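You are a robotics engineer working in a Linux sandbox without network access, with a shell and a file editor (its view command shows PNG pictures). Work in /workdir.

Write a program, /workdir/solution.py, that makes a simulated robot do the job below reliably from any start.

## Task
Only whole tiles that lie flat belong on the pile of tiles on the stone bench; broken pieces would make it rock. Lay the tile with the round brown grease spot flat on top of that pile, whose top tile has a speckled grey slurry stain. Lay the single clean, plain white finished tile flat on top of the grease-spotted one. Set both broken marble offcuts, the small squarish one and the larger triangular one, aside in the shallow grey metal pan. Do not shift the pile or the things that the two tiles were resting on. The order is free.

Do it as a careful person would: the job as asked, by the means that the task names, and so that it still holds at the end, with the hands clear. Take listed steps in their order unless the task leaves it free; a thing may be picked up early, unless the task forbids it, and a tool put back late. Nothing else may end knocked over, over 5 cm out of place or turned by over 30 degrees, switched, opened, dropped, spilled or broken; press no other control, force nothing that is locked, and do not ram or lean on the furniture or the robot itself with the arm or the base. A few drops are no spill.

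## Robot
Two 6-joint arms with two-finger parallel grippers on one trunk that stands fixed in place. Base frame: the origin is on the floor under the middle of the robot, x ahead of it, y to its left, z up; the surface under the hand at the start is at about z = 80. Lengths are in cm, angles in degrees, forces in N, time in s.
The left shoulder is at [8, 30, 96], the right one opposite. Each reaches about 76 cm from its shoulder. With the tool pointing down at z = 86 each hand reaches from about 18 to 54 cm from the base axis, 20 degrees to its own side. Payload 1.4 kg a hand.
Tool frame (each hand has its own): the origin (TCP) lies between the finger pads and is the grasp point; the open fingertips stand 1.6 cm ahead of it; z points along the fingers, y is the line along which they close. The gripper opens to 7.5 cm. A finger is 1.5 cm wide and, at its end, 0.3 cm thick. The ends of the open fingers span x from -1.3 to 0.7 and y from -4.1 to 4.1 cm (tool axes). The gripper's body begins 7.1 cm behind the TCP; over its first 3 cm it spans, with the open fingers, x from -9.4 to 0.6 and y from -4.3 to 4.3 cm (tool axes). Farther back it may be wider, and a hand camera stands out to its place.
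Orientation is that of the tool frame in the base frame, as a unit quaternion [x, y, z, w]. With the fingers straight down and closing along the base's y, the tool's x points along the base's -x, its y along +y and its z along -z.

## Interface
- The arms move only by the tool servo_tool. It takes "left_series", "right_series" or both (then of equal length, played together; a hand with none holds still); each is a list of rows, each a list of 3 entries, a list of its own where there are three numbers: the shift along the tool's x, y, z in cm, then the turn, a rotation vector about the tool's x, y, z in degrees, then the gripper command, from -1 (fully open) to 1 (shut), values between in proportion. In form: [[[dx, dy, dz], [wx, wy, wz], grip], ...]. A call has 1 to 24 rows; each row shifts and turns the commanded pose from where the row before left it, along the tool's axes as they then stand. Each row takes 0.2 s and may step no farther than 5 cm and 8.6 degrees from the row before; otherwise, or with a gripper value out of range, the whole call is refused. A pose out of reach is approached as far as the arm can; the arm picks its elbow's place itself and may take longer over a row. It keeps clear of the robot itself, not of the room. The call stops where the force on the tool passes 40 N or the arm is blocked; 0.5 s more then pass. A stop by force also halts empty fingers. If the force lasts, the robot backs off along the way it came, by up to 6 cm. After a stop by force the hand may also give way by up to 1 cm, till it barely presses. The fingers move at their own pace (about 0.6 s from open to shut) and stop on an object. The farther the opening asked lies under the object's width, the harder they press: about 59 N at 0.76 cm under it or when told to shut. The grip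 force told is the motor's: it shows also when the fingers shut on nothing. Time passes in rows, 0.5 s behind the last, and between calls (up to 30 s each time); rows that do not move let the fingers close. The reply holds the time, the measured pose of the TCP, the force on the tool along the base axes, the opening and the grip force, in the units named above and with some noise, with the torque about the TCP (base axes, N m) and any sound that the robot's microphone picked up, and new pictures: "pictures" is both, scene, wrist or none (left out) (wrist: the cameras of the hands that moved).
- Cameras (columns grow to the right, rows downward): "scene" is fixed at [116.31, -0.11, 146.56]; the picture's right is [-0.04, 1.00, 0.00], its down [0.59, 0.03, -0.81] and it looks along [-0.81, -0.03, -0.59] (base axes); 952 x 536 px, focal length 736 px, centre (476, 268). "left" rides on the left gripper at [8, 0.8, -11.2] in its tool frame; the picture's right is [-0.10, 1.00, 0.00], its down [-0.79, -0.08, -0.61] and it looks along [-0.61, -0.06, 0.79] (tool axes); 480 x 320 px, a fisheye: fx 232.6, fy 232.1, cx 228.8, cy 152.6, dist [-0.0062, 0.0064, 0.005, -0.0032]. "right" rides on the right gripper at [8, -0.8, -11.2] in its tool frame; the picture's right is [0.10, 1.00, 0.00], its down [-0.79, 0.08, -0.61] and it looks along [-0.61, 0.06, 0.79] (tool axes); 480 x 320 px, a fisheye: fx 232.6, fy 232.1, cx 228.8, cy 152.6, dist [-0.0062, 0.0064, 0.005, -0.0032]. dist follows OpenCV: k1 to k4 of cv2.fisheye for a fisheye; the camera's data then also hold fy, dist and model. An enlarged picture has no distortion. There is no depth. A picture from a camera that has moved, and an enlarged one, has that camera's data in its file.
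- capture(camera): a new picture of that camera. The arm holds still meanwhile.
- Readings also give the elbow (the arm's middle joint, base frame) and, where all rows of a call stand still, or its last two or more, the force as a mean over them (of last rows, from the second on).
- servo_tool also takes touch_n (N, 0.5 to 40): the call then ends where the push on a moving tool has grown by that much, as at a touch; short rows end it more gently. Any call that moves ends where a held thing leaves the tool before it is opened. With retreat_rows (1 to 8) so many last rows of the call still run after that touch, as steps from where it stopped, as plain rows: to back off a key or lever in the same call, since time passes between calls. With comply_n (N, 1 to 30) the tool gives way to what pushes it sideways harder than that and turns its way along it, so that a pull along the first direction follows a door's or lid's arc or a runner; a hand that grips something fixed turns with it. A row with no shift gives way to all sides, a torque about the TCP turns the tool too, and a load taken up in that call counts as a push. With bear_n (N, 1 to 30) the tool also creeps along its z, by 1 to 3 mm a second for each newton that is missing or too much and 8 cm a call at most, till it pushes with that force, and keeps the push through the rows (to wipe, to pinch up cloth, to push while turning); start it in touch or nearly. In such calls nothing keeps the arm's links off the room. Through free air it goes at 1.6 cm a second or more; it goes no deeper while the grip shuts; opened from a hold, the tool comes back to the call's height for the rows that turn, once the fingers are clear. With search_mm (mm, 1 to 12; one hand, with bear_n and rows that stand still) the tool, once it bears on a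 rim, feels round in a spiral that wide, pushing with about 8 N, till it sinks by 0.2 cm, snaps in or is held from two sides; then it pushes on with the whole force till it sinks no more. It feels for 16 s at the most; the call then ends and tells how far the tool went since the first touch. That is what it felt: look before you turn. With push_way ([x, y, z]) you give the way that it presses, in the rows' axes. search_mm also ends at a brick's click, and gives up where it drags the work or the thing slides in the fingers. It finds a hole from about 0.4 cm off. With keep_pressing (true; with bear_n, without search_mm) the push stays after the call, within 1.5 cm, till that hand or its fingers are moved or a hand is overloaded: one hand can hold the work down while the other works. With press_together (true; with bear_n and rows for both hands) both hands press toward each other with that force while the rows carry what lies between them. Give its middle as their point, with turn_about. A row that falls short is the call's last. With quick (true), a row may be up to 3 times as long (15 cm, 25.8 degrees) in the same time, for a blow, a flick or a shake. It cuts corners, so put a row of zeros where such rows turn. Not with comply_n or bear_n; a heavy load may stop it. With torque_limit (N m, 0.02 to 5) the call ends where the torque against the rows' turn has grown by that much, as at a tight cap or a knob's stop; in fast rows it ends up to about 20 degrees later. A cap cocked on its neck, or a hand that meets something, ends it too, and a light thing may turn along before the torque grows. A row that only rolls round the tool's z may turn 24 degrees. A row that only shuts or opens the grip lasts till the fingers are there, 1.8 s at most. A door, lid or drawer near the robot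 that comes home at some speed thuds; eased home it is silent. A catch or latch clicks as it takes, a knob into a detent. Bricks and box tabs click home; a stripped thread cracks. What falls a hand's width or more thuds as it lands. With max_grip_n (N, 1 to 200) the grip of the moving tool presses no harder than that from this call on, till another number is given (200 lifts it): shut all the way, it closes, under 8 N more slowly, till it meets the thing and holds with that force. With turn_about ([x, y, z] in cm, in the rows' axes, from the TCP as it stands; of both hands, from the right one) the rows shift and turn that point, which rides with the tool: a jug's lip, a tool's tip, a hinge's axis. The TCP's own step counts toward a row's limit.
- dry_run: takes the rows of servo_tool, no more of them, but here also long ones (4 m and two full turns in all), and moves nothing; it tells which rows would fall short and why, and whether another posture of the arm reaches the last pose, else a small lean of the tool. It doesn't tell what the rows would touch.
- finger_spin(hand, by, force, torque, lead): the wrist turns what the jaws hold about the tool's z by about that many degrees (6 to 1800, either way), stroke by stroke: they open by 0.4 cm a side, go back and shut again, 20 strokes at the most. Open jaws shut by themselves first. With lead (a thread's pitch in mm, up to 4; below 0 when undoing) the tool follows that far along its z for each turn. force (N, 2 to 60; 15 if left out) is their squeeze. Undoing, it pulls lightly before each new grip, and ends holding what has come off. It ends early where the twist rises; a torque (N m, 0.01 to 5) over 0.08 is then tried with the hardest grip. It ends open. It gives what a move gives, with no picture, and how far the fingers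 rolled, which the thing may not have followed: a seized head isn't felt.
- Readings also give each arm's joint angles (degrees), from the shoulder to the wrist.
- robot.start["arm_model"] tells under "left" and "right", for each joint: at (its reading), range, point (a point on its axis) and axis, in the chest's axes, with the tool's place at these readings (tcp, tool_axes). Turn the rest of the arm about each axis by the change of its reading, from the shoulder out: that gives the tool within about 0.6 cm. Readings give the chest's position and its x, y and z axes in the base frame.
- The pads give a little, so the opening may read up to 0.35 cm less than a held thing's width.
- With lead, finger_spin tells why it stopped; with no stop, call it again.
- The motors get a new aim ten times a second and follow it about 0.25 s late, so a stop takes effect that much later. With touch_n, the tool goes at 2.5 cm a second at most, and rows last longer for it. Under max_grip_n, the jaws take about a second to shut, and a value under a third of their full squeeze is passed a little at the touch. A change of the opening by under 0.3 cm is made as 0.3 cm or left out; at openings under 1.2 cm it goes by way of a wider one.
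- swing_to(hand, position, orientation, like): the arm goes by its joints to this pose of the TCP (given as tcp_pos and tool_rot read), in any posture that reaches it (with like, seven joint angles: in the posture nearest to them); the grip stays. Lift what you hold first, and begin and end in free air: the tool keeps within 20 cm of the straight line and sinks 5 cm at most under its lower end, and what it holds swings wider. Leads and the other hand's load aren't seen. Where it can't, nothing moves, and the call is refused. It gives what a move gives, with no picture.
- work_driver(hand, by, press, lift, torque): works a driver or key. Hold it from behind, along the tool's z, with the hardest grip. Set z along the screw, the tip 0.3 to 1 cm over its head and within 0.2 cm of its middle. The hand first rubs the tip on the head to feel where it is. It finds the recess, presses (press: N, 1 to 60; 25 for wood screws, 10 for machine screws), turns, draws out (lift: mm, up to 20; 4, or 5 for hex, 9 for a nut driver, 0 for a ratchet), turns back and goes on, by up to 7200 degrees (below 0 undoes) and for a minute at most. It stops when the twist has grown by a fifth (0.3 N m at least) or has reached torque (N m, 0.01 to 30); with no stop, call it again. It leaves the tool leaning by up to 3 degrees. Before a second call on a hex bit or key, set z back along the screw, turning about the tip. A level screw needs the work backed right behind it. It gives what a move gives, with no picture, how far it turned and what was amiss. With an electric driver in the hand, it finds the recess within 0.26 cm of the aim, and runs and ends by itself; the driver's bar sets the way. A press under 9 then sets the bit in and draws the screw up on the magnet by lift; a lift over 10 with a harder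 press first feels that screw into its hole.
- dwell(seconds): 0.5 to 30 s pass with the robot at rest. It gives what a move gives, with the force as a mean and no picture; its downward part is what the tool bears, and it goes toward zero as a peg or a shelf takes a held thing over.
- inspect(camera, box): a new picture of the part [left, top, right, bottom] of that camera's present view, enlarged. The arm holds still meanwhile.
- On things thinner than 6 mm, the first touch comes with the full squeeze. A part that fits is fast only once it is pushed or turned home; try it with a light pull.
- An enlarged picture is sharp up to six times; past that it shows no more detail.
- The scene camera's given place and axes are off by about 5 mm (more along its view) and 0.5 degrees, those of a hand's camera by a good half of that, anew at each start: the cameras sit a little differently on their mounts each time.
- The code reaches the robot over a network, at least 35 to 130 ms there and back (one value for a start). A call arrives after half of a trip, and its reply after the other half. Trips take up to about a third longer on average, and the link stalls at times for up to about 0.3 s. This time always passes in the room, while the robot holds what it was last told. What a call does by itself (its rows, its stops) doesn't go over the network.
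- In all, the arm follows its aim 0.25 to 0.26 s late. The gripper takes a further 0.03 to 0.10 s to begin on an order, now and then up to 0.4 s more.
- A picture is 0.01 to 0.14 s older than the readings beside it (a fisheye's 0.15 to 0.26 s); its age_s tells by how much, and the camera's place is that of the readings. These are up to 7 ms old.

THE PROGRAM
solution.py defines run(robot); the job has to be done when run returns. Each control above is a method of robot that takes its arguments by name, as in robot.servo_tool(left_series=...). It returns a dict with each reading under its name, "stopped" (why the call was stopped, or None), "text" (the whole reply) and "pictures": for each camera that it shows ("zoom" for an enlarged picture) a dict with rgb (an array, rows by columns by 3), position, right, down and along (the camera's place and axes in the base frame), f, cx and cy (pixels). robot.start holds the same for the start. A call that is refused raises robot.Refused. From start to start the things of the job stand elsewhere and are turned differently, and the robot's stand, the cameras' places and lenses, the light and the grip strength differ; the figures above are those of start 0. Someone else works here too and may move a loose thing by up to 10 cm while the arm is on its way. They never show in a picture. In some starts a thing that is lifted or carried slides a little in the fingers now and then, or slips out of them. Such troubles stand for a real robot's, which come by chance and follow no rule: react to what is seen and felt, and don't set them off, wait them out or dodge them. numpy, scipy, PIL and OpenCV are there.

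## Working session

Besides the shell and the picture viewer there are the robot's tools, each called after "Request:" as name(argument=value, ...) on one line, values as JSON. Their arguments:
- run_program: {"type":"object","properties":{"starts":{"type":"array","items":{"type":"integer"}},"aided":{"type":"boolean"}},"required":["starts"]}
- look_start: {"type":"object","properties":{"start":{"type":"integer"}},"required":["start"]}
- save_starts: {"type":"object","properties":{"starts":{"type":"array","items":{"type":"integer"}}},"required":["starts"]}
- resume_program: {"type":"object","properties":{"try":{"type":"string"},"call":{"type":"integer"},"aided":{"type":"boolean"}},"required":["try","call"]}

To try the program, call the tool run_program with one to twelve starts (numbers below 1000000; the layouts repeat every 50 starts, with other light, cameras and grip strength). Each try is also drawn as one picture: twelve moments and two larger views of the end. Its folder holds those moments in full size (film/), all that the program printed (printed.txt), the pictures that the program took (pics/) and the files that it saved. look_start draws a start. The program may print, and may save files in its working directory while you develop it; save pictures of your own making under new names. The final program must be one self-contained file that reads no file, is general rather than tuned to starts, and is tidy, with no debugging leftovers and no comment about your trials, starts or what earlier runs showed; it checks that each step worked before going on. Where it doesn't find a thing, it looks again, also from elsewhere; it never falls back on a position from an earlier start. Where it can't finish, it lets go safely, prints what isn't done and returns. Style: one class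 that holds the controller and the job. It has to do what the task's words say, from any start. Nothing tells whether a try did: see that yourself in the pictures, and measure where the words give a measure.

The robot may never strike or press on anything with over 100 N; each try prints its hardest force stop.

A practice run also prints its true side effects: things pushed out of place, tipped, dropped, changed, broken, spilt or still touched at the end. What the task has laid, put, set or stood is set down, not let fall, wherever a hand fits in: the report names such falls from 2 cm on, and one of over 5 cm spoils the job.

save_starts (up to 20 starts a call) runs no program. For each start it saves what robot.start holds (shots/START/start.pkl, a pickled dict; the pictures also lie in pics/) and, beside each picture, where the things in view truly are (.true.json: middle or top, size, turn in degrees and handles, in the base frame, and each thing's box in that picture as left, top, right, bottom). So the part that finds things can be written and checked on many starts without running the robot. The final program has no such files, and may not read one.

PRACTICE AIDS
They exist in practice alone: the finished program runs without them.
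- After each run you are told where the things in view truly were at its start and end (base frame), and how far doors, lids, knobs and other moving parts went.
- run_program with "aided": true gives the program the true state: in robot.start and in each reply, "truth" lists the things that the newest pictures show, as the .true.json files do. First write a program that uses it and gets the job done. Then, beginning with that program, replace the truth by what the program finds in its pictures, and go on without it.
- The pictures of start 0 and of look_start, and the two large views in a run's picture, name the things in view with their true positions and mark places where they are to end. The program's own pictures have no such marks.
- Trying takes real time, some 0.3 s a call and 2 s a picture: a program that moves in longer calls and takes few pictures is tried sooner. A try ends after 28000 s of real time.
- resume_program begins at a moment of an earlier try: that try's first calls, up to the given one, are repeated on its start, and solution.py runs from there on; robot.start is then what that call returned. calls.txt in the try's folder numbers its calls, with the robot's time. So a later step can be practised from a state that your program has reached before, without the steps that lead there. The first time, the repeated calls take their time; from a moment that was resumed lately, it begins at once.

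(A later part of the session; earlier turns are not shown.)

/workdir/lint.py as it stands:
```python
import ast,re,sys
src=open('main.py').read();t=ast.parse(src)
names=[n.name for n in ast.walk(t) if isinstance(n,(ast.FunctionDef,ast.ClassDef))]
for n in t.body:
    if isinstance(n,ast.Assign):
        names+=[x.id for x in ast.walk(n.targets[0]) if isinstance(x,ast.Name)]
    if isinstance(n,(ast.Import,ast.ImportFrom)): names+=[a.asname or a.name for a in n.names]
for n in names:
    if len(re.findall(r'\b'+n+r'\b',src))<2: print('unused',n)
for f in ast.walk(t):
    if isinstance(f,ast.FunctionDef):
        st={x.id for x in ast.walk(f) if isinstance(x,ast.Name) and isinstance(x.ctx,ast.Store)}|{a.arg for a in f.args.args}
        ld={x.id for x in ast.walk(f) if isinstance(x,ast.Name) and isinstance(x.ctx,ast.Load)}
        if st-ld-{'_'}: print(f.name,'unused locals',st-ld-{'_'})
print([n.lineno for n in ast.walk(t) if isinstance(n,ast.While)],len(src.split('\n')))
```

```bash
cd /workdir && cp main.py solution.py && for s in 267 222 237 273 274 275; do echo "== $s"; grep -E "^ obs .*tilt|## push" runs/061_start$s/dev.txt | grep -E "grea|fini" | cut -c1-75 | paste - - ; done
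```

```text
== 267
 obs 136 s  grea 0.99 [-0.06 -1.13 -0.01]/-0.4 tilt 3.1/2	 obs 137 r d0.0 grea 0.65 [-0.03 -1.15  0.09]/-0.3 tilt 3.0/2
 obs 140 s  grea 0.95 [-0.05 -1.19 -0.16]/-0.8 tilt 0.5/3	 obs 141 r d0.0 grea 0.55 [-0.05 -1.21 -0.15]/-0.9 tilt 0.6/3
 obs 146 s  grea 1.00 [-0.02 -1.27 -0.1 ]/-1.2 tilt 0.3/4	 obs 147 r d0.0 grea 0.32 [-0.02 -1.27 -0.09]/-1.2 tilt 0.3/4
## push_tile 165 t=215 ['grease-spotted tile']	 obs 208 s  fini 0.83 [-0.01 -0.56 -0.1 ]/-0.1 tilt 7.3/7
 obs 209 l d0.0 fini 0.92 [-0.   -0.58 -0.08]/-0.0 tilt 7.3/7	 obs 212 s  fini 0.71 [-0.08 -0.37 -0.27]/0.0 tilt 0.2/1
 obs 213 l d0.0 fini 0.77 [-0.1  -0.52 -0.2 ]/-0.0 tilt 0.2/1	 obs 218 s  fini 0.80 [-0.09 -0.57 -0.19]/0.3 tilt 0.6/1
 obs 219 l d0.0 fini 0.65 [-0.1  -0.53 -0.22]/0.3 tilt 0.6/1	## push_tile 237 t=302 ['finished tile']
== 222
 obs 142 s  grea 0.72 [-0.06  0.02 -0.4 ]/0.3 tilt 3.0/3	 obs 143 r d0.0 grea 0.73 [ 0.01  0.14 -0.27]/0.3 tilt 2.9/3
 obs 146 s  grea 0.72 [-0.45 -0.02 -0.65]/-0.2 tilt 0.9/1	 obs 147 r d0.0 grea 0.81 [-0.49  0.02 -0.61]/-0.2 tilt 1.0/1
## push_tile 170 t=207 ['grease-spotted tile']	 obs 206 s  fini 0.80 [-0.34  0.44 -0.29]/0.3 tilt 0.8/1
 obs 207 l d0.0 fini 0.89 [-0.28  0.46 -0.23]/0.3 tilt 0.9/1	 obs 210 s  fini 0.77 [ 0.23  0.89 -0.02]/1.1 tilt 2.5/3
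 obs 211 l d0.1 fini 0.72 [ 0.19  0.79 -0.01]/1.0 tilt 2.4/3	 obs 214 s  fini 0.71 [0.33 1.06 0.17]/1.4 tilt 1.7/4
 obs 215 l d0.0 fini 0.82 [0.36 1.09 0.19]/1.5 tilt 1.7/4	## push_tile 233 t=283 ['finished tile']
== 237
 obs 127 s  grea 0.81 [-0.29 -0.38  0.04]/-0.0 tilt 4.8/5	 obs 128 r d0.0 grea 0.65 [-0.26 -0.43  0.03]/-0.1 tilt 4.8/5
 obs 131 s  grea 0.80 [-0.26 -0.32 -0.11]/0.3 tilt 0.2/1	 obs 132 r d0.0 grea 0.85 [-0.27 -0.31 -0.15]/0.3 tilt 0.1/1
 obs 135 s  grea 0.82 [-0.2  -0.34 -0.07]/0.2 tilt 0.4/1	 obs 136 r d0.0 grea 0.73 [-0.21 -0.34 -0.08]/0.2 tilt 0.3/1
## push_tile 154 t=207 ['grease-spotted tile']	 obs 194 s  fini 1.00 [-0.18 -0.12 -0.1 ]/0.1 tilt 5.0/5
 obs 195 l d0.0 fini 0.58 [-0.19 -0.12 -0.09]/0.1 tilt 5.0/5	 obs 201 s  fini 0.78 [-0.24 -0.41 -0.07]/-0.3 tilt 1.4/0
 obs 202 l d0.0 fini 0.89 [-0.25 -0.36 -0.01]/-0.4 tilt 1.5/0	## push_tile 221 t=291 ['finished tile']
== 273
 obs 135 s  grea 1.00 [ 0.27 -0.17 -0.23]/-0.2 tilt 5.1/5	 obs 136 r d0.0 grea 0.62 [ 0.32 -0.06 -0.04]/-0.2 tilt 4.9/5
 obs 139 s  grea 1.00 [ 0.19 -0.01 -0.24]/0.0 tilt 0.7/1	 obs 140 r d0.0 grea 0.96 [ 0.14 -0.01 -0.21]/0.0 tilt 0.8/1
## push_tile 162 t=218 ['grease-spotted tile']	 obs 201 s  fini 1.00 [ 0.23  0.11 -0.13]/0.2 tilt 4.3/4
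 obs 202 l d0.1 fini 0.96 [ 0.28  0.15 -0.05]/0.2 tilt 4.2/4	## push_tile 228 t=298 ['finished tile']
== 274
 obs 134 s  grea 1.00 [-0.96 -0.17 -0.22]/0.2 tilt 3.0/3	 obs 135 r d0.0 grea 0.95 [-0.8  -0.25  0.07]/0.1 tilt 2.7/3
 obs 142 s  grea 1.00 [-0.83 -0.18 -0.14]/0.1 tilt 0.5/1	 obs 143 r d0.1 grea 0.92 [-0.77 -0.24 -0.07]/0.1 tilt 0.4/1
## push_tile 160 t=222 ['grease-spotted tile']	 obs 202 s  fini 0.84 [-0.84  0.04 -0.04]/-0.1 tilt 5.0/5
 obs 203 l d0.1 fini 0.74 [-0.76 -0.13  0.09]/-0.1 tilt 4.9/5	 obs 206 s  fini 1.00 [-0.9  -0.18 -0.01]/0.0 tilt 0.5/1
 obs 207 l d0.0 fini 0.70 [-1.05 -0.17 -0.05]/0.1 tilt 0.6/1	## push_tile 227 t=305 ['finished tile']
== 275
 obs 139 s  grea 1.00 [ 0.49  0.15 -0.56]/-0.3 tilt 1.7/1	 obs 140 r d0.1 grea 0.56 [ 0.52  0.02 -0.4 ]/-0.1 tilt 1.2/1
 obs 143 s  grea 0.81 [ 0.27  0.03 -0.06]/-0.5 tilt 1.5/0	 obs 144 r d0.0 grea 0.59 [ 0.24  0.03 -0.06]/-0.5 tilt 1.7/0
 obs 147 s  grea 1.00 [ 0.36  0.09 -0.21]/0.5 tilt 1.4/1	 obs 148 r d0.0 grea 0.79 [ 0.36  0.1  -0.22]/0.5 tilt 1.4/1
## push_tile 164 t=206 ['grease-spotted tile']	 obs 199 s  fini 0.76 [ 0.23  0.2  -0.09]/-0.1 tilt 1.1/0
 obs 200 l d0.0 fini 0.81 [ 0.25  0.15 -0.08]/-0.1 tilt 1.1/0	 obs 203 s  fini 0.79 [ 0.23  0.06 -0.09]/-0.3 tilt 0.7/1
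 obs 204 l d0.0 fini 0.81 [ 0.23  0.04 -0.11]/-0.3 tilt 0.7/1	 obs 209 s  fini 0.80 [ 0.35  0.11 -0.19]/-0.3 tilt 1.0/2
 obs 210 l d0.0 fini 0.78 [ 0.35  0.12 -0.21]/-0.3 tilt 1.0/2	## push_tile 227 t=283 ['finished tile']
```

```bash
cd /workdir && cmp main.py solution.py && timeout 100 python lint.py; awk 'length>120' solution.py | wc -l; md5sum solution.py
```

```text
unused __init__
edges unused locals {'self'}
edge_profiles unused locals {'self'}
rest_pose unused locals {'self'}
[693] 1959
0
06ef5ce530b2fb6c1ba5671eb3fe0cc8  solution.py
```

Request:
run_program(starts=[45,46,47,48,49])

```text
start 45: the program ran to its end; ended at 488 s after 387 calls; force stops 0; side effects: none; picture: runs/062_start45/film.png
truly, at the start (base frame, cm): grease-spotted tile middle [58.5, -15.2, 87.5], turned 90.0 degrees; slurry-stained tile middle [59.0, 5.0, 90.5], turned 90.0 degrees; finished tile middle [56.4, 27.5, 93.0], turned 90.0 degrees; marble offcut middle [47.0, 14.3, 80.5], turned 105.0 degrees; settling pan middle [42.0, -9.0, 81.1], turned 180.0 degrees; marble offcut middle [42.1, -36.5, 80.5], turned -68.0 degrees; drying rack middle [59.0, -20.0, 83.5], turned 90.0 degrees; spare polishing wheel middle [56.5, 27.9, 86.2], turned 90.0 degrees; batch card middle [68.0, -53.0, 80.1], turned -90.0 degrees; raw tile middle [59.0, 5.0, 88.5], turned 90.0 degrees; raw tile middle [59.0, 5.0, 89.5], turned 90.0 degrees; raw tile middle [59.0, 5.0, 87.5], turned 90.0 degrees; raw tile middle [59.0, 5.0, 84.5], turned 90.0 degrees; raw tile middle [59.0, 5.0, 83.5], turned 90.0 degrees; raw tile middle [59.0, 5.0, 82.5], turned 90.0 degrees; raw tile middle [59.0, 5.0, 81.5], turned 90.0 degrees
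truly, at the end (base frame, cm): grease-spotted tile middle [59.2, 5.1, 91.4], turned 90.0 degrees; slurry-stained tile middle [59.2, 5.0, 90.4], turned 90.0 degrees; finished tile middle [59.0, 5.2, 92.4], turned 90.0 degrees; marble offcut middle [41.7, -13.2, 81.8], turned -16.0 degrees; settling pan middle [42.0, -9.0, 81.1], turned -180.0 degrees; marble offcut middle [43.3, -6.8, 80.9], turned -32.0 degrees; spare polishing wheel middle [56.5, 27.9, 86.3], turned 90.0 degrees; drying rack middle [59.0, -20.0, 83.5], turned 90.0 degrees; batch card middle [68.0, -53.0, 80.1], turned -90.0 degrees
truly, parts that move: bench scale tare button slides from 0 (shut) to 2 (open) mm: -0 at the start, -0 to -0 on the way, -0 at the end
Setback: the right hand was stopped: stopped in row 5 (right hand): the held thing left the tool; the commanded pose is now the measured one
Setback: the small offcut did not come along
Setback: the small offcut is not where it was
Done.

start 46: the program ran to its end; ended at 398 s after 317 calls; force stops 0; side effects: none; picture: runs/062_start46/film.png
truly, at the start (base frame, cm): grease-spotted tile middle [58.5, -15.2, 87.5], turned 90.0 degrees; slurry-stained tile middle [59.0, 5.0, 90.5], turned 90.0 degrees; finished tile middle [56.4, 27.5, 93.0], turned 90.0 degrees; marble offcut middle [47.4, 6.8, 80.5], turned -132.0 degrees; settling pan middle [42.0, -9.0, 81.1], turned 180.0 degrees; marble offcut middle [39.0, -24.7, 80.5], turned 52.0 degrees; drying rack middle [59.0, -20.0, 83.5], turned 90.0 degrees; spare polishing wheel middle [56.5, 27.9, 86.2], turned 90.0 degrees; batch card middle [68.0, -53.0, 80.1], turned -90.0 degrees; raw tile middle [59.0, 5.0, 88.5], turned 90.0 degrees; raw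 tile middle [59.0, 5.0, 89.5], turned 90.0 degrees; raw tile middle [59.0, 5.0, 87.5], turned 90.0 degrees; raw tile middle [59.0, 5.0, 84.5], turned 90.0 degrees; raw tile middle [59.0, 5.0, 83.5], turned 90.0 degrees; raw tile middle [59.0, 5.0, 82.5], turned 90.0 degrees; raw tile middle [59.0, 5.0, 81.5], turned 90.0 degrees
truly, at the end (base frame, cm): grease-spotted tile middle [59.0, 5.3, 91.5], turned 91.0 degrees; slurry-stained tile middle [59.2, 5.0, 90.5], turned 90.0 degrees; finished tile middle [58.8, 5.2, 92.5], turned 90.0 degrees; marble offcut middle [43.4, -5.4, 80.9], turned -143.0 degrees; settling pan middle [42.0, -9.0, 81.1], turned 180.0 degrees; marble offcut middle [41.0, -10.5, 80.9], turned 18.0 degrees; spare polishing wheel middle [56.5, 27.9, 86.3], turned 90.0 degrees; drying rack middle [59.0, -20.0, 83.5], turned 90.0 degrees; batch card middle [68.0, -53.0, 80.1], turned -90.0 degrees
Setback: the triangular offcut is not where it was
Done.

start 47: the program ran to its end; ended at 362 s after 298 calls; force stops 0; side effects: none; picture: runs/062_start47/film.png
truly, at the start (base frame, cm): grease-spotted tile middle [53.5, -15.2, 87.5], turned 90.0 degrees; slurry-stained tile middle [54.0, 5.0, 90.5], turned 90.0 degrees; finished tile middle [51.4, 27.5, 93.0], turned 90.0 degrees; marble offcut middle [34.9, 5.2, 80.5], turned 103.0 degrees; settling pan middle [36.1, -5.8, 81.1], turned 89.0 degrees; marble offcut middle [41.7, -33.5, 80.5], turned 17.0 degrees; drying rack middle [54.0, -20.0, 83.5], turned 90.0 degrees; spare polishing wheel middle [51.5, 27.9, 86.2], turned 90.0 degrees; batch card middle [63.0, -53.0, 80.1], turned -90.0 degrees; raw tile middle [54.0, 5.0, 88.5], turned 90.0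 degrees; raw tile middle [54.0, 5.0, 89.5], turned 90.0 degrees; raw tile middle [54.0, 5.0, 87.5], turned 90.0 degrees; raw tile middle [54.0, 5.0, 84.5], turned 90.0 degrees; raw tile middle [54.0, 5.0, 83.5], turned 90.0 degrees; raw tile middle [54.0, 5.0, 82.5], turned 90.0 degrees; raw tile middle [54.0, 5.0, 81.5], turned 90.0 degrees
truly, at the end (base frame, cm): grease-spotted tile middle [54.2, 5.1, 91.4], turned 90.0 degrees; slurry-stained tile middle [54.2, 5.0, 90.4], turned 90.0 degrees; finished tile middle [54.1, 5.2, 92.4], turned 90.0 degrees; marble offcut middle [39.5, -7.4, 80.9], turned 142.0 degrees; settling pan middle [36.1, -5.8, 81.1], turned 89.0 degrees; marble offcut middle [34.1, -4.2, 80.9], turned 53.0 degrees; spare polishing wheel middle [51.5, 27.9, 86.3], turned 90.0 degrees; drying rack middle [54.0, -20.0, 83.5], turned 90.0 degrees; batch card middle [63.0, -53.0, 80.1], turned -90.0 degrees; green belt button middle [63.0, 69.0, 88.2], slid to -0.0 (shut 0.0, open 0.5); raw tile middle [54.2, 5.0, 89.4], turned 90.0 degrees; raw tile middle [54.2, 5.0, 88.5], turned 90.0 degrees; raw tile middle [54.1, 5.0, 87.5], turned 90.0 degrees
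truly, parts that move: green belt button slides from 0 (shut) to 5 (open) mm: -0 at the start, -0 to -0 on the way, -0 at the end; bench scale tare button slides from 0 (shut) to 2 (open) mm: -0 at the start, -0 to -0 on the way, -0 at the end
Setback: the small offcut is not where it was
Done.

start 48: the program ran to its end; ended at 376 s after 300 calls; force stops 0; side effects: none; picture: runs/062_start48/film.png
truly, at the start (base frame, cm): grease-spotted tile middle [58.5, -20.2, 87.5], turned 90.0 degrees; slurry-stained tile middle [59.0, 0.0, 90.5], turned 90.0 degrees; finished tile middle [56.4, 22.5, 93.0], turned 90.0 degrees; marble offcut middle [45.3, 12.2, 80.5], turned -147.0 degrees; settling pan middle [42.0, -14.0, 81.1], turned 180.0 degrees; marble offcut middle [40.2, -31.2, 80.5], turned 48.0 degrees; drying rack middle [59.0, -25.0, 83.5], turned 90.0 degrees; spare polishing wheel middle [56.5, 22.9, 86.2], turned 90.0 degrees; raw tile middle [59.0, 0.0, 88.5], turned 90.0 degrees; raw tile middle [59.0, 0.0, 89.5], turned 90.0 degrees; raw tile middle [59.0, 0.0, 87.5], turned 90.0 degrees; raw tile middle [59.0, 0.0, 84.5], turned 90.0 degrees; raw tile middle [59.0, 0.0, 83.5], turned 90.0 degrees; raw tile middle [59.0, 0.0, 82.5], turned 90.0 degrees; raw tile middle [59.0, 0.0, 81.5], turned 90.0 degrees; raw tile middle [59.0, 0.0, 80.5], turned 90.0 degrees
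truly, at the end (base frame, cm): grease-spotted tile middle [59.2, 0.0, 91.4], turned 90.0 degrees; slurry-stained tile middle [59.2, 0.0, 90.4], turned 90.0 degrees; finished tile middle [59.1, -0.2, 92.4], turned 89.0 degrees; marble offcut middle [38.9, -11.7, 80.9], turned 50.0 degrees; settling pan middle [42.0, -14.0, 81.1], turned -180.0 degrees; marble offcut middle [41.7, -15.5, 80.9], turned 96.0 degrees; spare polishing wheel middle [56.5, 22.9, 86.3], turned 90.0 degrees; drying rack middle [59.0, -25.0, 83.5], turned 90.0 degrees
Setback: the small offcut is not where it was
Done.

start 49: the program ran to its end; ended at 335 s after 275 calls; force stops 0; side effects: none; picture: runs/062_start49/film.png
truly, at the start (base frame, cm): grease-spotted tile middle [58.5, -10.2, 87.5], turned 90.0 degrees; slurry-stained tile middle [59.0, 10.0, 90.5], turned 90.0 degrees; finished tile middle [56.4, 32.5, 93.0], turned 90.0 degrees; marble offcut middle [42.2, 12.8, 80.5], turned 55.0 degrees; settling pan middle [40.6, -1.4, 81.1], turned -12.0 degrees; marble offcut middle [39.6, -24.3, 80.5], turned 75.0 degrees; drying rack middle [59.0, -15.0, 83.5], turned 90.0 degrees; spare polishing wheel middle [56.5, 32.9, 86.2], turned 90.0 degrees; batch card middle [68.0, -48.0, 80.1], turned -90.0 degrees; raw tile middle [59.0, 10.0, 88.5], turned 90.0 degrees; raw tile middle [59.0, 10.0, 89.5], turned 90.0 degrees; raw tile middle [59.0, 10.0, 87.5], turned 90.0 degrees; raw tile middle [59.0, 10.0, 84.5], turned 90.0 degrees; raw tile middle [59.0, 10.0, 83.5], turned 90.0 degrees; raw tile middle [59.0, 10.0, 82.5], turned 90.0 degrees; raw tile middle [59.0, 10.0, 81.5], turned 90.0 degrees
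truly, at the end (base frame, cm): grease-spotted tile middle [59.1, 9.9, 91.4], turned 90.0 degrees; slurry-stained tile middle [59.2, 10.0, 90.4], turned 90.0 degrees; finished tile middle [59.1, 9.8, 92.4], turned 89.0 degrees; marble offcut middle [42.9, 2.9, 80.9], turned 57.0 degrees; settling pan middle [40.6, -1.4, 81.1], turned -12.0 degrees; marble offcut middle [38.9, -2.4, 80.9], turned 123.0 degrees; spare polishing wheel middle [56.5, 32.9, 86.3], turned 90.0 degrees; batch card middle [68.0, -48.0, 80.1], turned -90.0 degrees; drying rack middle [59.0, -15.0, 83.5], turned 90.0 degrees
Done.
```

View /workdir/runs/062_start45/film.png

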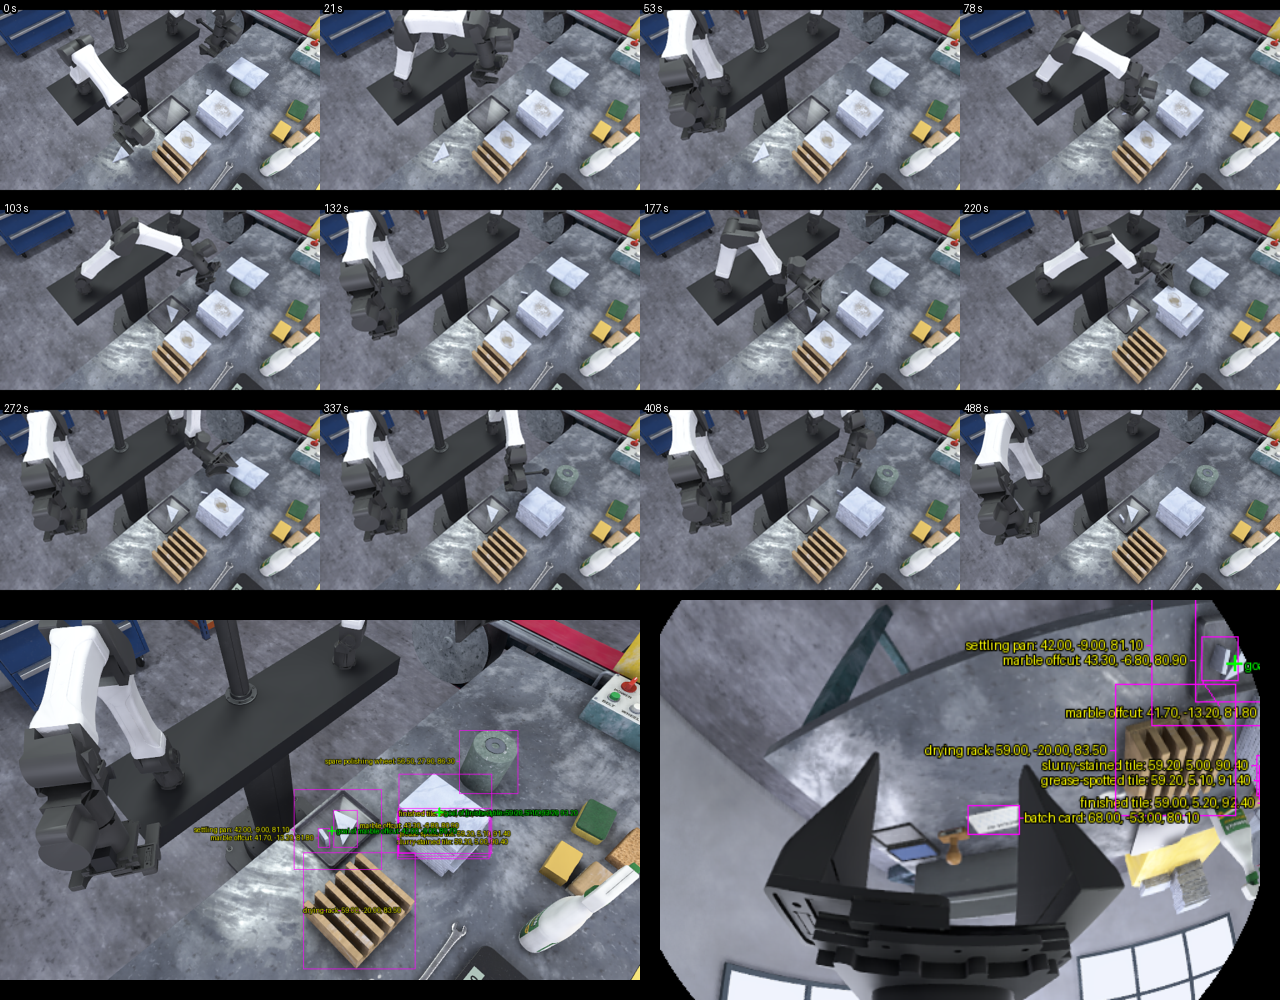

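```bash
cd /workdir && grep -v servo_tool runs/062_start45/calls.txt | awk '{printf "%s:%s:%s ",$1,$2,substr($4,1,3)}'; echo; ls runs/062_start45/pics | grep png | tr '\n' ' ' | sed 's/.png//g'
```

```text
7:8.3:cap 10:10.8:cap 13:13.7:cap 16:16.1:cap 19:19.6:cap 22:22.1:cap 25:25.0:cap 28:27.4:cap 29:27.5:cap 30:41.6:ins 31:41.6:ins 32:41.7:ins 33:53.0:ins 34:53.1:ins 37:56.3:cap 40:58.9:cap 44:61.6:cap 47:63.8:cap 58:74.4:cap 61:79.0:cap 62:79.1:cap 72:91.0:cap 75:97.9:cap 78:103.7:cap 82:106.6:cap 87:110.2:cap 98:121.0:cap 100:124.2:dwe 107:135.8:cap 110:138.3:cap 113:141.5:cap 116:144.0:cap 119:147.5:cap 122:149.9:cap 125:152.8:cap 128:155.4:cap 129:155.5:cap 132:178.2:cap 136:184.5:cap 142:189.3:cap 152:200.1:ins 153:200.3:cap 156:205.4:ins 157:205.5:cap 162:209.4:ins 163:209.5:cap 180:227.8:ins 183:232.8:cap 187:235.9:cap 195:244.6:ins 200:258.4:cap 204:265.0:cap 209:268.8:cap 223:283.5:ins 224:283.6:cap 227:288.9:ins 228:289.1:cap 232:292.3:ins 233:292.5:cap 249:308.8:ins 252:313.6:cap 255:315.9:cap 263:324.9:ins 266:331.7:cap 269:335.0:cap 273:337.7:cap 278:341.6:cap 291:357.2:cap 292:359.1:dwe 295:364.1:cap 298:367.0:cap 301:370.1:cap 304:372.7:cap 307:376.4:cap 310:378.7:cap 313:381.6:cap 316:384.1:cap 317:384.2:cap 320:408.3:cap 323:413.0:cap 327:415.9:cap 330:418.0:cap 341:428.6:cap 344:433.0:cap 345:433.1:cap 359:447.5:cap 360:447.7:ins 361:448.8:dwe 364:453.4:cap 367:455.9:cap 370:459.2:cap 373:461.8:cap 376:465.1:cap 379:467.7:cap 382:470.6:cap 385:473.4:cap 386:473.5:cap 387:487.7:dwe 
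000_left 000_right 000_scene 008_left 012_left 015_left 019_left 022_right 026_right 029_right 033_right 034_scene 035_zoom 037_zoom 038_zoom 039_zoom 041_zoom 044_right 048_right 052_right 056_right 068_right 072_right 073_right 085_right 089_right 093_right 097_right 103_right 115_right 126_left 129_left 133_left 136_left 139_right 143_right 146_right 149_right 150_scene 154_right 158_right 165_right 176_zoom 177_right 180_zoom 181_right 187_zoom 188_right 206_zoom 210_right 214_right 223_zoom 229_left 233_left 238_left 253_zoom 254_left 258_zoom 259_left 263_zoom 264_left 281_zoom 284_left 287_left 296_zoom 299_left 302_left 307_left 312_left 326_left 330_left 333_left 336_left 339_left 343_right 346_right 349_right 352_right 353_scene 357_left 360_left 364_left 367_left 378_left 382_left 383_left 397_left 398_zoom 402_left 406_left 409_left 412_left 415_right 418_right 421_right 424_right 425_scene 
```

```bash
cd /workdir && python - <<'E'
import cv2,numpy as np
d='runs/062_start45/pics/'
ns=['103_right','115_right','129_left','299_left','326_left','360_left','383_left','397_left','398_zoom']
ims=[]
for n in ns:
    i=cv2.resize(cv2.imread(d+n+'.png'),(480,320));cv2.putText(i,n,(5,20),0,.7,(0,255,255),2);ims.append(i)
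cv2.imwrite('p1.png',np.vstack([np.hstack(ims[k:k+3]) for k in (0,3,6)]))
E
```

```text
(no output)
```

View /workdir/p1.png

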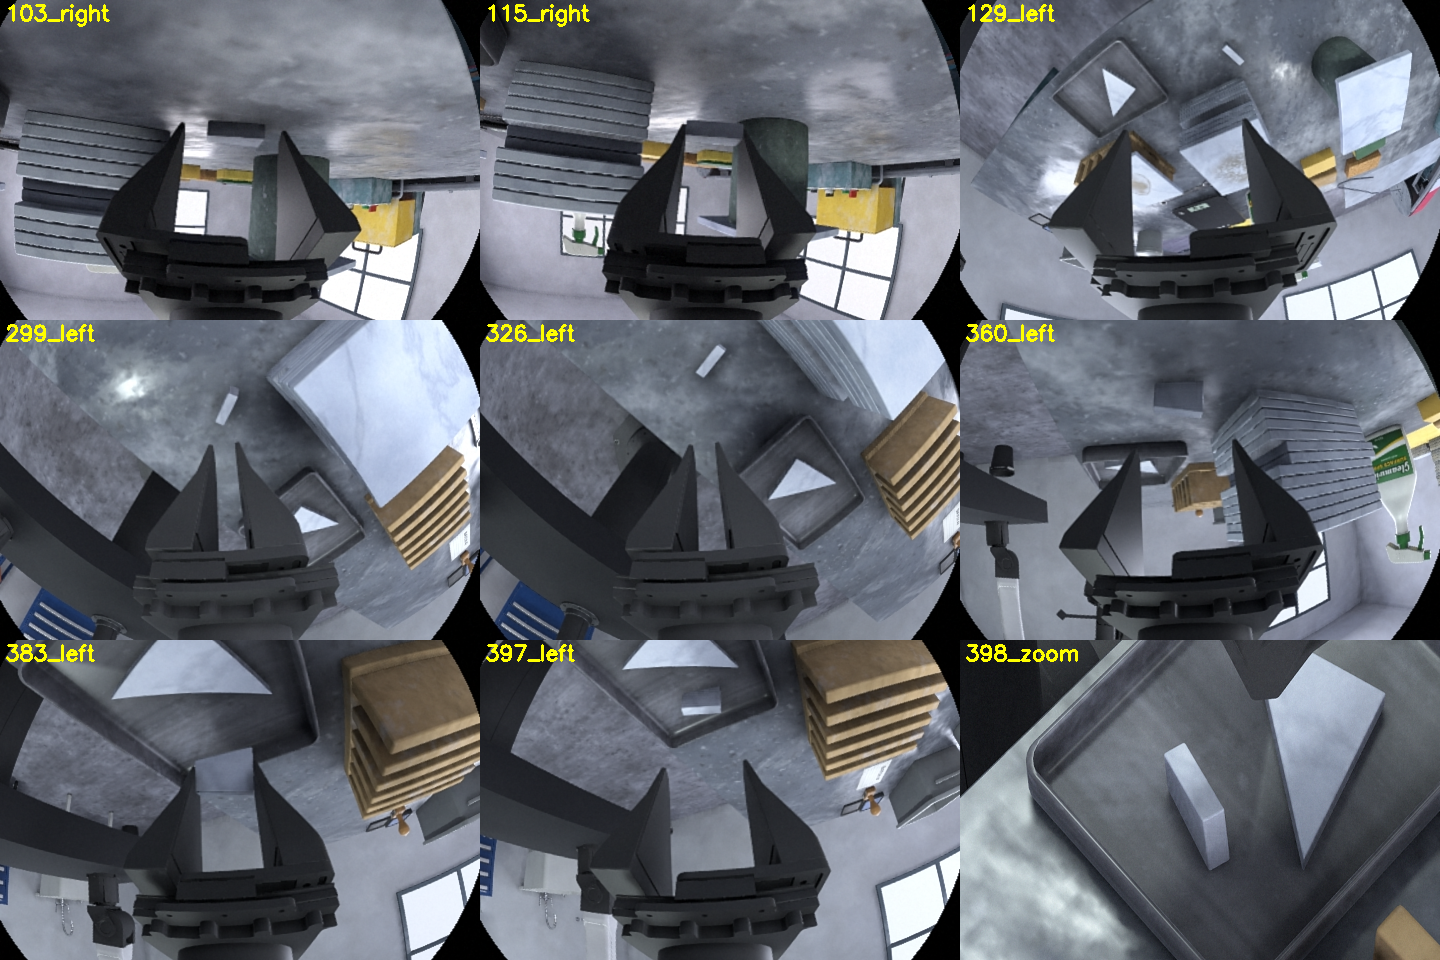

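Request:
run_program(starts=[593,711,826,1037,1440])

```text
start 593: the program ran to its end; ended at 348 s after 295 calls; force stops 0; side effects: none; picture: runs/063_start593/film.png
truly, at the start (base frame, cm): grease-spotted tile middle [63.5, -15.2, 87.5], turned 90.0 degrees; slurry-stained tile middle [64.0, 5.0, 90.5], turned 90.0 degrees; finished tile middle [61.4, 27.5, 93.0], turned 90.0 degrees; marble offcut middle [48.9, 14.9, 80.5], turned 85.0 degrees; settling pan middle [47.0, -9.0, 81.1], turned 180.0 degrees; marble offcut middle [49.4, -24.1, 80.5], turned 134.0 degrees; spare polishing wheel middle [61.5, 27.9, 86.2], turned 90.0 degrees; drying rack middle [64.0, -20.0, 83.5], turned 90.0 degrees; raw tile middle [64.0, 5.0, 88.5], turned 90.0 degrees; raw tile middle [64.0, 5.0, 89.5], turned 90.0 degrees; raw tile middle [64.0, 5.0, 87.5], turned 90.0 degrees; raw tile middle [64.0, 5.0, 84.5], turned 90.0 degrees; raw tile middle [64.0, 5.0, 83.5], turned 90.0 degrees; raw tile middle [64.0, 5.0, 82.5], turned 90.0 degrees; raw tile middle [64.0, 5.0, 81.5], turned 90.0 degrees; raw tile middle [64.0, 5.0, 80.5], turned 90.0 degrees
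truly, at the end (base frame, cm): grease-spotted tile middle [64.0, 4.7, 91.4], turned 89.0 degrees; slurry-stained tile middle [64.2, 5.0, 90.4], turned 90.0 degrees; finished tile middle [63.9, 4.7, 92.4], turned 89.0 degrees; marble offcut middle [46.1, -5.7, 80.9], turned 114.0 degrees; settling pan middle [47.0, -9.0, 81.1], turned -180.0 degrees; marble offcut middle [46.9, -12.0, 80.9], turned 100.0 degrees; spare polishing wheel middle [61.5, 27.9, 86.3], turned 90.0 degrees; drying rack middle [64.0, -20.0, 83.5], turned 90.0 degrees
Setback: the triangular offcut is not where it was
Done.

start 711: the program ran to its end; ended at 380 s after 303 calls; force stops 0; side effects: none; picture: runs/063_start711/film.png
truly, at the start (base frame, cm): grease-spotted tile middle [58.5, -15.2, 87.5], turned 90.0 degrees; slurry-stained tile middle [59.0, 5.0, 90.5], turned 90.0 degrees; finished tile middle [56.4, 27.5, 93.0], turned 90.0 degrees; marble offcut middle [37.0, 6.3, 80.5], turned 37.0 degrees; settling pan middle [41.6, -6.9, 81.1], turned 0.0 degrees; marble offcut middle [42.5, -30.6, 80.5], turned -23.0 degrees; drying rack middle [59.0, -20.0, 83.5], turned 90.0 degrees; spare polishing wheel middle [56.5, 27.9, 86.2], turned 90.0 degrees; batch card middle [68.0, -53.0, 80.1], turned -90.0 degrees; raw tile middle [59.0, 5.0, 88.5], turned 90.0 degrees; raw tile middle [59.0, 5.0, 89.5], turned 90.0 degrees; raw tile middle [59.0, 5.0, 87.5], turned 90.0 degrees; raw tile middle [59.0, 5.0, 84.5], turned 90.0 degrees; raw tile middle [59.0, 5.0, 83.5], turned 90.0 degrees; raw tile middle [59.0, 5.0, 82.5], turned 90.0 degrees; raw tile middle [59.0, 5.0, 81.5], turned 90.0 degrees
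truly, at the end (base frame, cm): grease-spotted tile middle [59.2, 5.4, 91.4], turned 91.0 degrees; slurry-stained tile middle [59.2, 5.0, 90.4], turned 90.0 degrees; finished tile middle [59.1, 5.5, 92.4], turned 91.0 degrees; marble offcut middle [39.4, -3.9, 80.9], turned 28.0 degrees; settling pan middle [41.6, -6.9, 81.1], turned 0.0 degrees; marble offcut middle [43.0, -8.5, 80.9], turned -33.0 degrees; spare polishing wheel middle [56.5, 27.9, 86.3], turned 90.0 degrees; drying rack middle [59.0, -20.0, 83.5], turned 90.0 degrees; batch card middle [68.0, -53.0, 80.1], turned -90.0 degrees
Setback: the triangular offcut is not where it was
Done.

start 826: the program ran to its end; ended at 327 s after 272 calls; force stops 0; side effects: none; picture: runs/063_start826/film.png
truly, at the start (base frame, cm): grease-spotted tile middle [58.5, -15.2, 87.5], turned 90.0 degrees; slurry-stained tile middle [59.0, 5.0, 90.5], turned 90.0 degrees; finished tile middle [56.4, 27.5, 93.0], turned 90.0 degrees; marble offcut middle [43.1, 19.2, 80.5], turned 69.0 degrees; settling pan middle [42.0, -9.0, 81.1], turned 180.0 degrees; marble offcut middle [44.1, -30.3, 80.5], turned -25.0 degrees; drying rack middle [59.0, -20.0, 83.5], turned 90.0 degrees; spare polishing wheel middle [56.5, 27.9, 86.2], turned 90.0 degrees; batch card middle [68.0, -53.0, 80.1], turned -90.0 degrees; raw tile middle [59.0, 5.0, 88.5], turned 90.0 degrees; raw tile middle [59.0, 5.0, 89.5], turned 90.0 degrees; raw tile middle [59.0, 5.0, 87.5], turned 90.0 degrees; raw tile middle [59.0, 5.0, 84.5], turned 90.0 degrees; raw tile middle [59.0, 5.0, 83.5], turned 90.0 degrees; raw tile middle [59.0, 5.0, 82.5], turned 90.0 degrees; raw tile middle [59.0, 5.0, 81.5], turned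 90.0 degrees
truly, at the end (base frame, cm): grease-spotted tile middle [59.2, 5.1, 91.5], turned 90.0 degrees; slurry-stained tile middle [59.2, 5.0, 90.5], turned 90.0 degrees; finished tile middle [59.1, 5.0, 92.5], turned 90.0 degrees; marble offcut middle [40.0, -12.4, 80.9], turned -10.0 degrees; settling pan middle [42.0, -9.0, 81.1], turned 180.0 degrees; marble offcut middle [43.5, -7.6, 80.9], turned -37.0 degrees; spare polishing wheel middle [56.5, 27.9, 86.3], turned 90.0 degrees; drying rack middle [59.0, -20.0, 83.5], turned 90.0 degrees; batch card middle [68.0, -53.0, 80.1], turned -90.0 degrees
Done.

start 1037: the program ran to its end; ended at 418 s after 338 calls; force stops 0; side effects: none; picture: runs/063_start1037/film.png
truly, at the start (base frame, cm): grease-spotted tile middle [58.5, -20.2, 87.5], turned 90.0 degrees; slurry-stained tile middle [59.0, 0.0, 90.5], turned 90.0 degrees; finished tile middle [56.4, 22.5, 93.0], turned 90.0 degrees; marble offcut middle [38.6, 3.7, 80.5], turned -42.0 degrees; settling pan middle [43.0, -9.1, 81.1], turned 3.0 degrees; marble offcut middle [46.3, -29.3, 80.5], turned 95.0 degrees; drying rack middle [59.0, -25.0, 83.5], turned 90.0 degrees; spare polishing wheel middle [56.5, 22.9, 86.2], turned 90.0 degrees; raw tile middle [59.0, 0.0, 88.5], turned 90.0 degrees; raw tile middle [59.0, 0.0, 89.5], turned 90.0 degrees; raw tile middle [59.0, 0.0, 87.5], turned 90.0 degrees; raw tile middle [59.0, 0.0, 84.5], turned 90.0 degrees; raw tile middle [59.0, 0.0, 83.5], turned 90.0 degrees; raw tile middle [59.0, 0.0, 82.5], turned 90.0 degrees; raw tile middle [59.0, 0.0, 81.5], turned 90.0 degrees; raw tile middle [59.0, 0.0, 80.5], turned 90.0 degrees
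truly, at the end (base frame, cm): grease-spotted tile middle [59.1, 0.3, 91.5], turned 90.0 degrees; slurry-stained tile middle [59.1, 0.0, 90.5], turned 90.0 degrees; finished tile middle [59.0, 0.1, 92.5], turned 91.0 degrees; marble offcut middle [42.0, -6.8, 80.9], turned -29.0 degrees; settling pan middle [43.0, -9.1, 81.1], turned 2.0 degrees; marble offcut middle [43.9, -11.3, 80.9], turned 87.0 degrees; spare polishing wheel middle [56.5, 22.9, 86.3], turned 90.0 degrees; drying rack middle [59.0, -25.0, 83.5], turned 90.0 degrees
truly, parts that move: green belt button slides from 0 (shut) to 5 (open) mm: -0 at the start, -0 to -0 on the way, -0 at the end
Setback: no way to take the triangular offcut to the pan
Setback: the triangular offcut is not where it was
Done.

start 1440: the program ran to its end; ended at 317 s after 266 calls; force stops 0; side effects: none; picture: runs/063_start1440/film.png
truly, at the start (base frame, cm): grease-spotted tile middle [63.5, -10.2, 87.5], turned 90.0 degrees; slurry-stained tile middle [64.0, 10.0, 90.5], turned 90.0 degrees; finished tile middle [61.4, 32.5, 93.0], turned 90.0 degrees; marble offcut middle [45.6, 20.3, 80.5], turned -123.0 degrees; settling pan middle [46.1, -3.7, 81.1], turned 15.0 degrees; marble offcut middle [45.0, -29.9, 80.5], turned -126.0 degrees; spare polishing wheel middle [61.5, 32.9, 86.2], turned 90.0 degrees; drying rack middle [64.0, -15.0, 83.5], turned 90.0 degrees; raw tile middle [64.0, 10.0, 88.5], turned 90.0 degrees; raw tile middle [64.0, 10.0, 89.5], turned 90.0 degrees; raw tile middle [64.0, 10.0, 87.5], turned 90.0 degrees; raw tile middle [64.0, 10.0, 84.5], turned 90.0 degrees; raw tile middle [64.0, 10.0, 83.5], turned 90.0 degrees; raw tile middle [64.0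, 10.0, 82.5], turned 90.0 degrees; raw tile middle [64.0, 10.0, 81.5], turned 90.0 degrees; raw tile middle [64.0, 10.0, 80.5], turned 90.0 degrees
truly, at the end (base frame, cm): grease-spotted tile middle [64.2, 9.9, 91.4], turned 90.0 degrees; slurry-stained tile middle [64.2, 10.0, 90.4], turned 90.0 degrees; finished tile middle [64.1, 9.9, 92.4], turned 89.0 degrees; marble offcut middle [45.5, 1.0, 80.9], turned -106.0 degrees; settling pan middle [46.1, -3.7, 81.1], turned 15.0 degrees; marble offcut middle [45.1, -6.0, 80.9], turned 162.0 degrees; spare polishing wheel middle [61.5, 32.9, 86.3], turned 90.0 degrees
Done.
```

```bash
cd /workdir && python - <<'E'
import cv2,numpy as np,glob
ds=['062_start%d'%s for s in range(45,50)]+['063_start%d'%s for s in (593,711,826,1037,1440)]
ims=[]
for d in ds:
    i=cv2.imread(sorted(glob.glob('runs/%s/film/*.png'%d))[-1]);i=cv2.resize(i,(520,293),interpolation=cv2.INTER_AREA)
    cv2.putText(i,d[9:],(5,22),0,.8,(0,255,255),2);ims.append(i)
ims+=[0*ims[0]]*2
cv2.imwrite('p1.png',np.vstack([np.hstack(ims[k:k+3]) for k in (0,3,6,9)]))
E
md5sum solution.py; cmp main.py solution.py && grep -c "^class " solution.py; grep -n "open(\|pickle\|truth\|sys\.\|/workdir" solution.py
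```

```text
06ef5ce530b2fb6c1ba5671eb3fe0cc8  solution.py
2
```

View /workdir/p1.png

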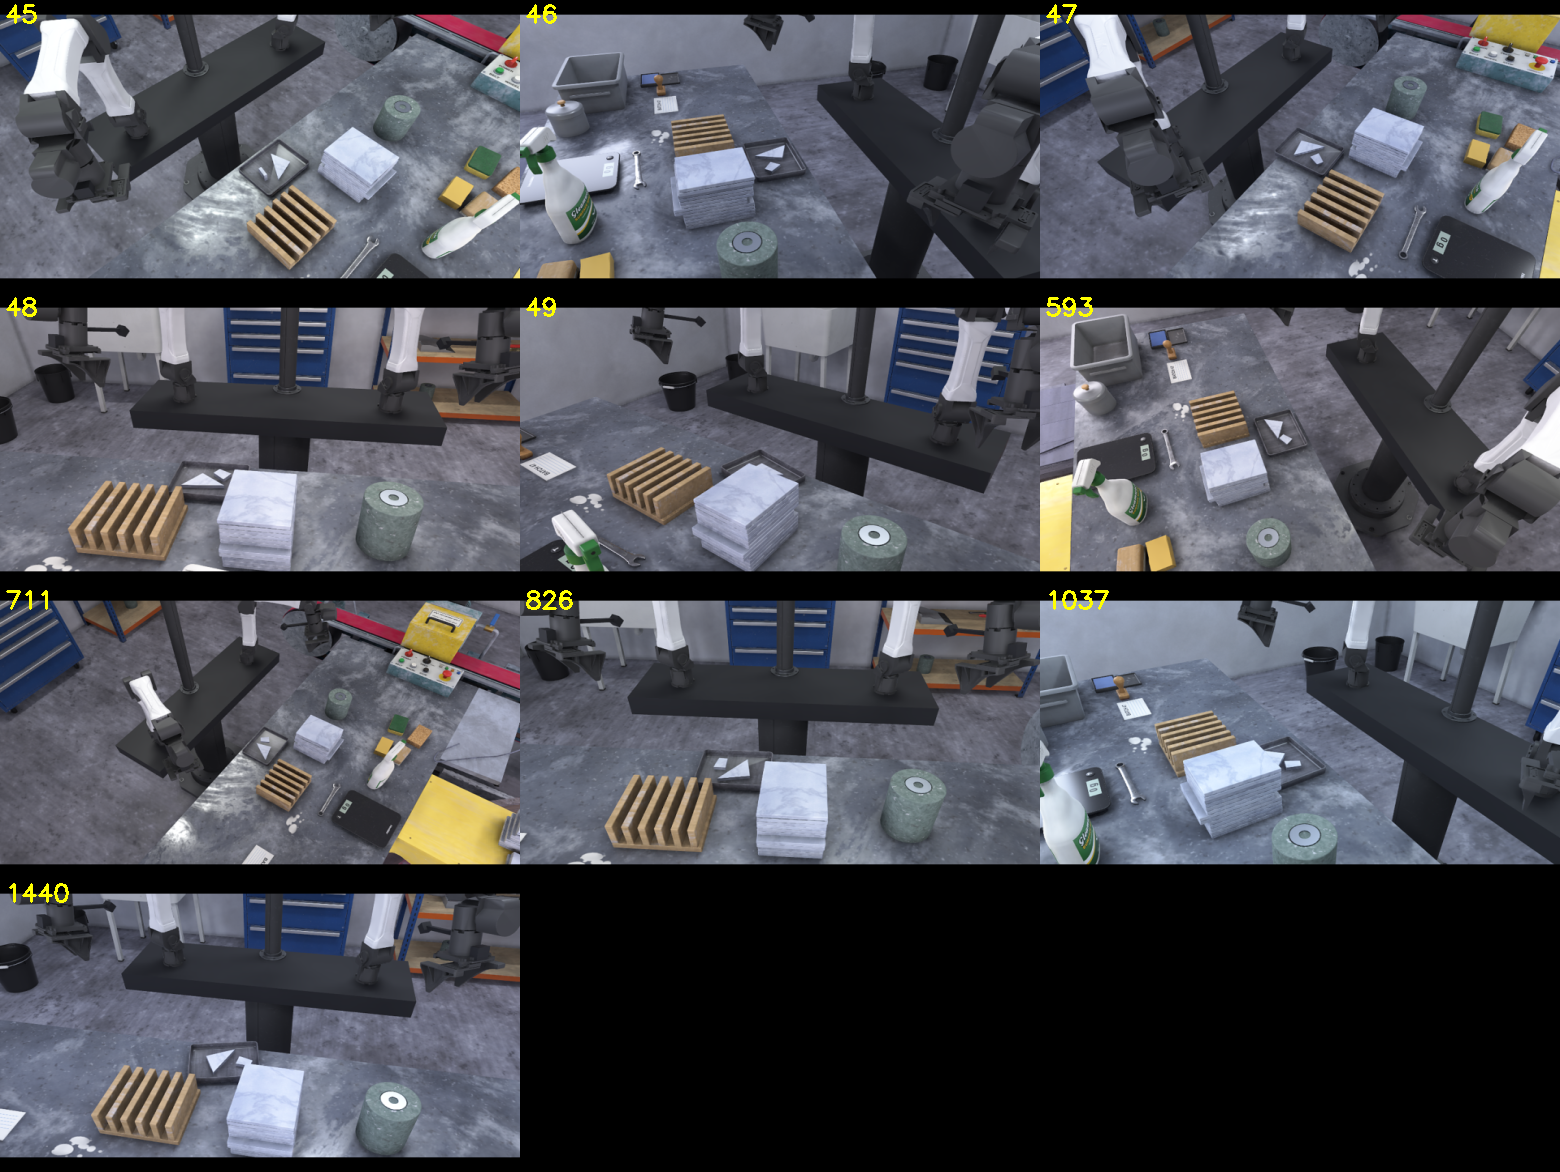

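```bash
cd /workdir && md5sum solution.py main.py && wc -l solution.py && python3 -c "import ast;ast.parse(open('solution.py').read());print('parses')" && grep -nE "open\(|pickle|truth|imread|imwrite|np\.load|np\.save" solution.py; grep -nE "^class |^def " solution.py
```

```text
06ef5ce530b2fb6c1ba5671eb3fe0cc8  solution.py
06ef5ce530b2fb6c1ba5671eb3fe0cc8  main.py
1958 solution.py
parses
32:def rectangle(length, width):
97:def turn(vector):
104:def pose(position=(0, 0, 0), rotation=np.eye(3)):
111:def hand_pose(position, yaw, pitch, roll=0):
117:def place(poses):
121:def axes(poses):
125:def heading(poses):
129:def apply(poses, points):
133:def shifted(poses, shift):
137:def nudged(poses, step):
142:def levelled(where):
147:def leaned(where, limit):
154:def tipped(where, pivot, angle):
160:def step_between(start, end):
167:def lever(arm):
174:def norm(vectors):
178:def unit(vectors):
182:def at_height(outline, z):
186:def slab_corners(outline):
190:def grounded(outline, poses):
195:def around(where, reach):
201:def outward(outline):
207:def outside(outline, points):
214:def distance(solid, points):
223:def pixels(picture, camera, points):
237:def in_frame(image, spots, border=3):
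241:def sample(image, spots):
245:class Setback(Exception):
249:class TileJob:
1957:def run(robot):
```

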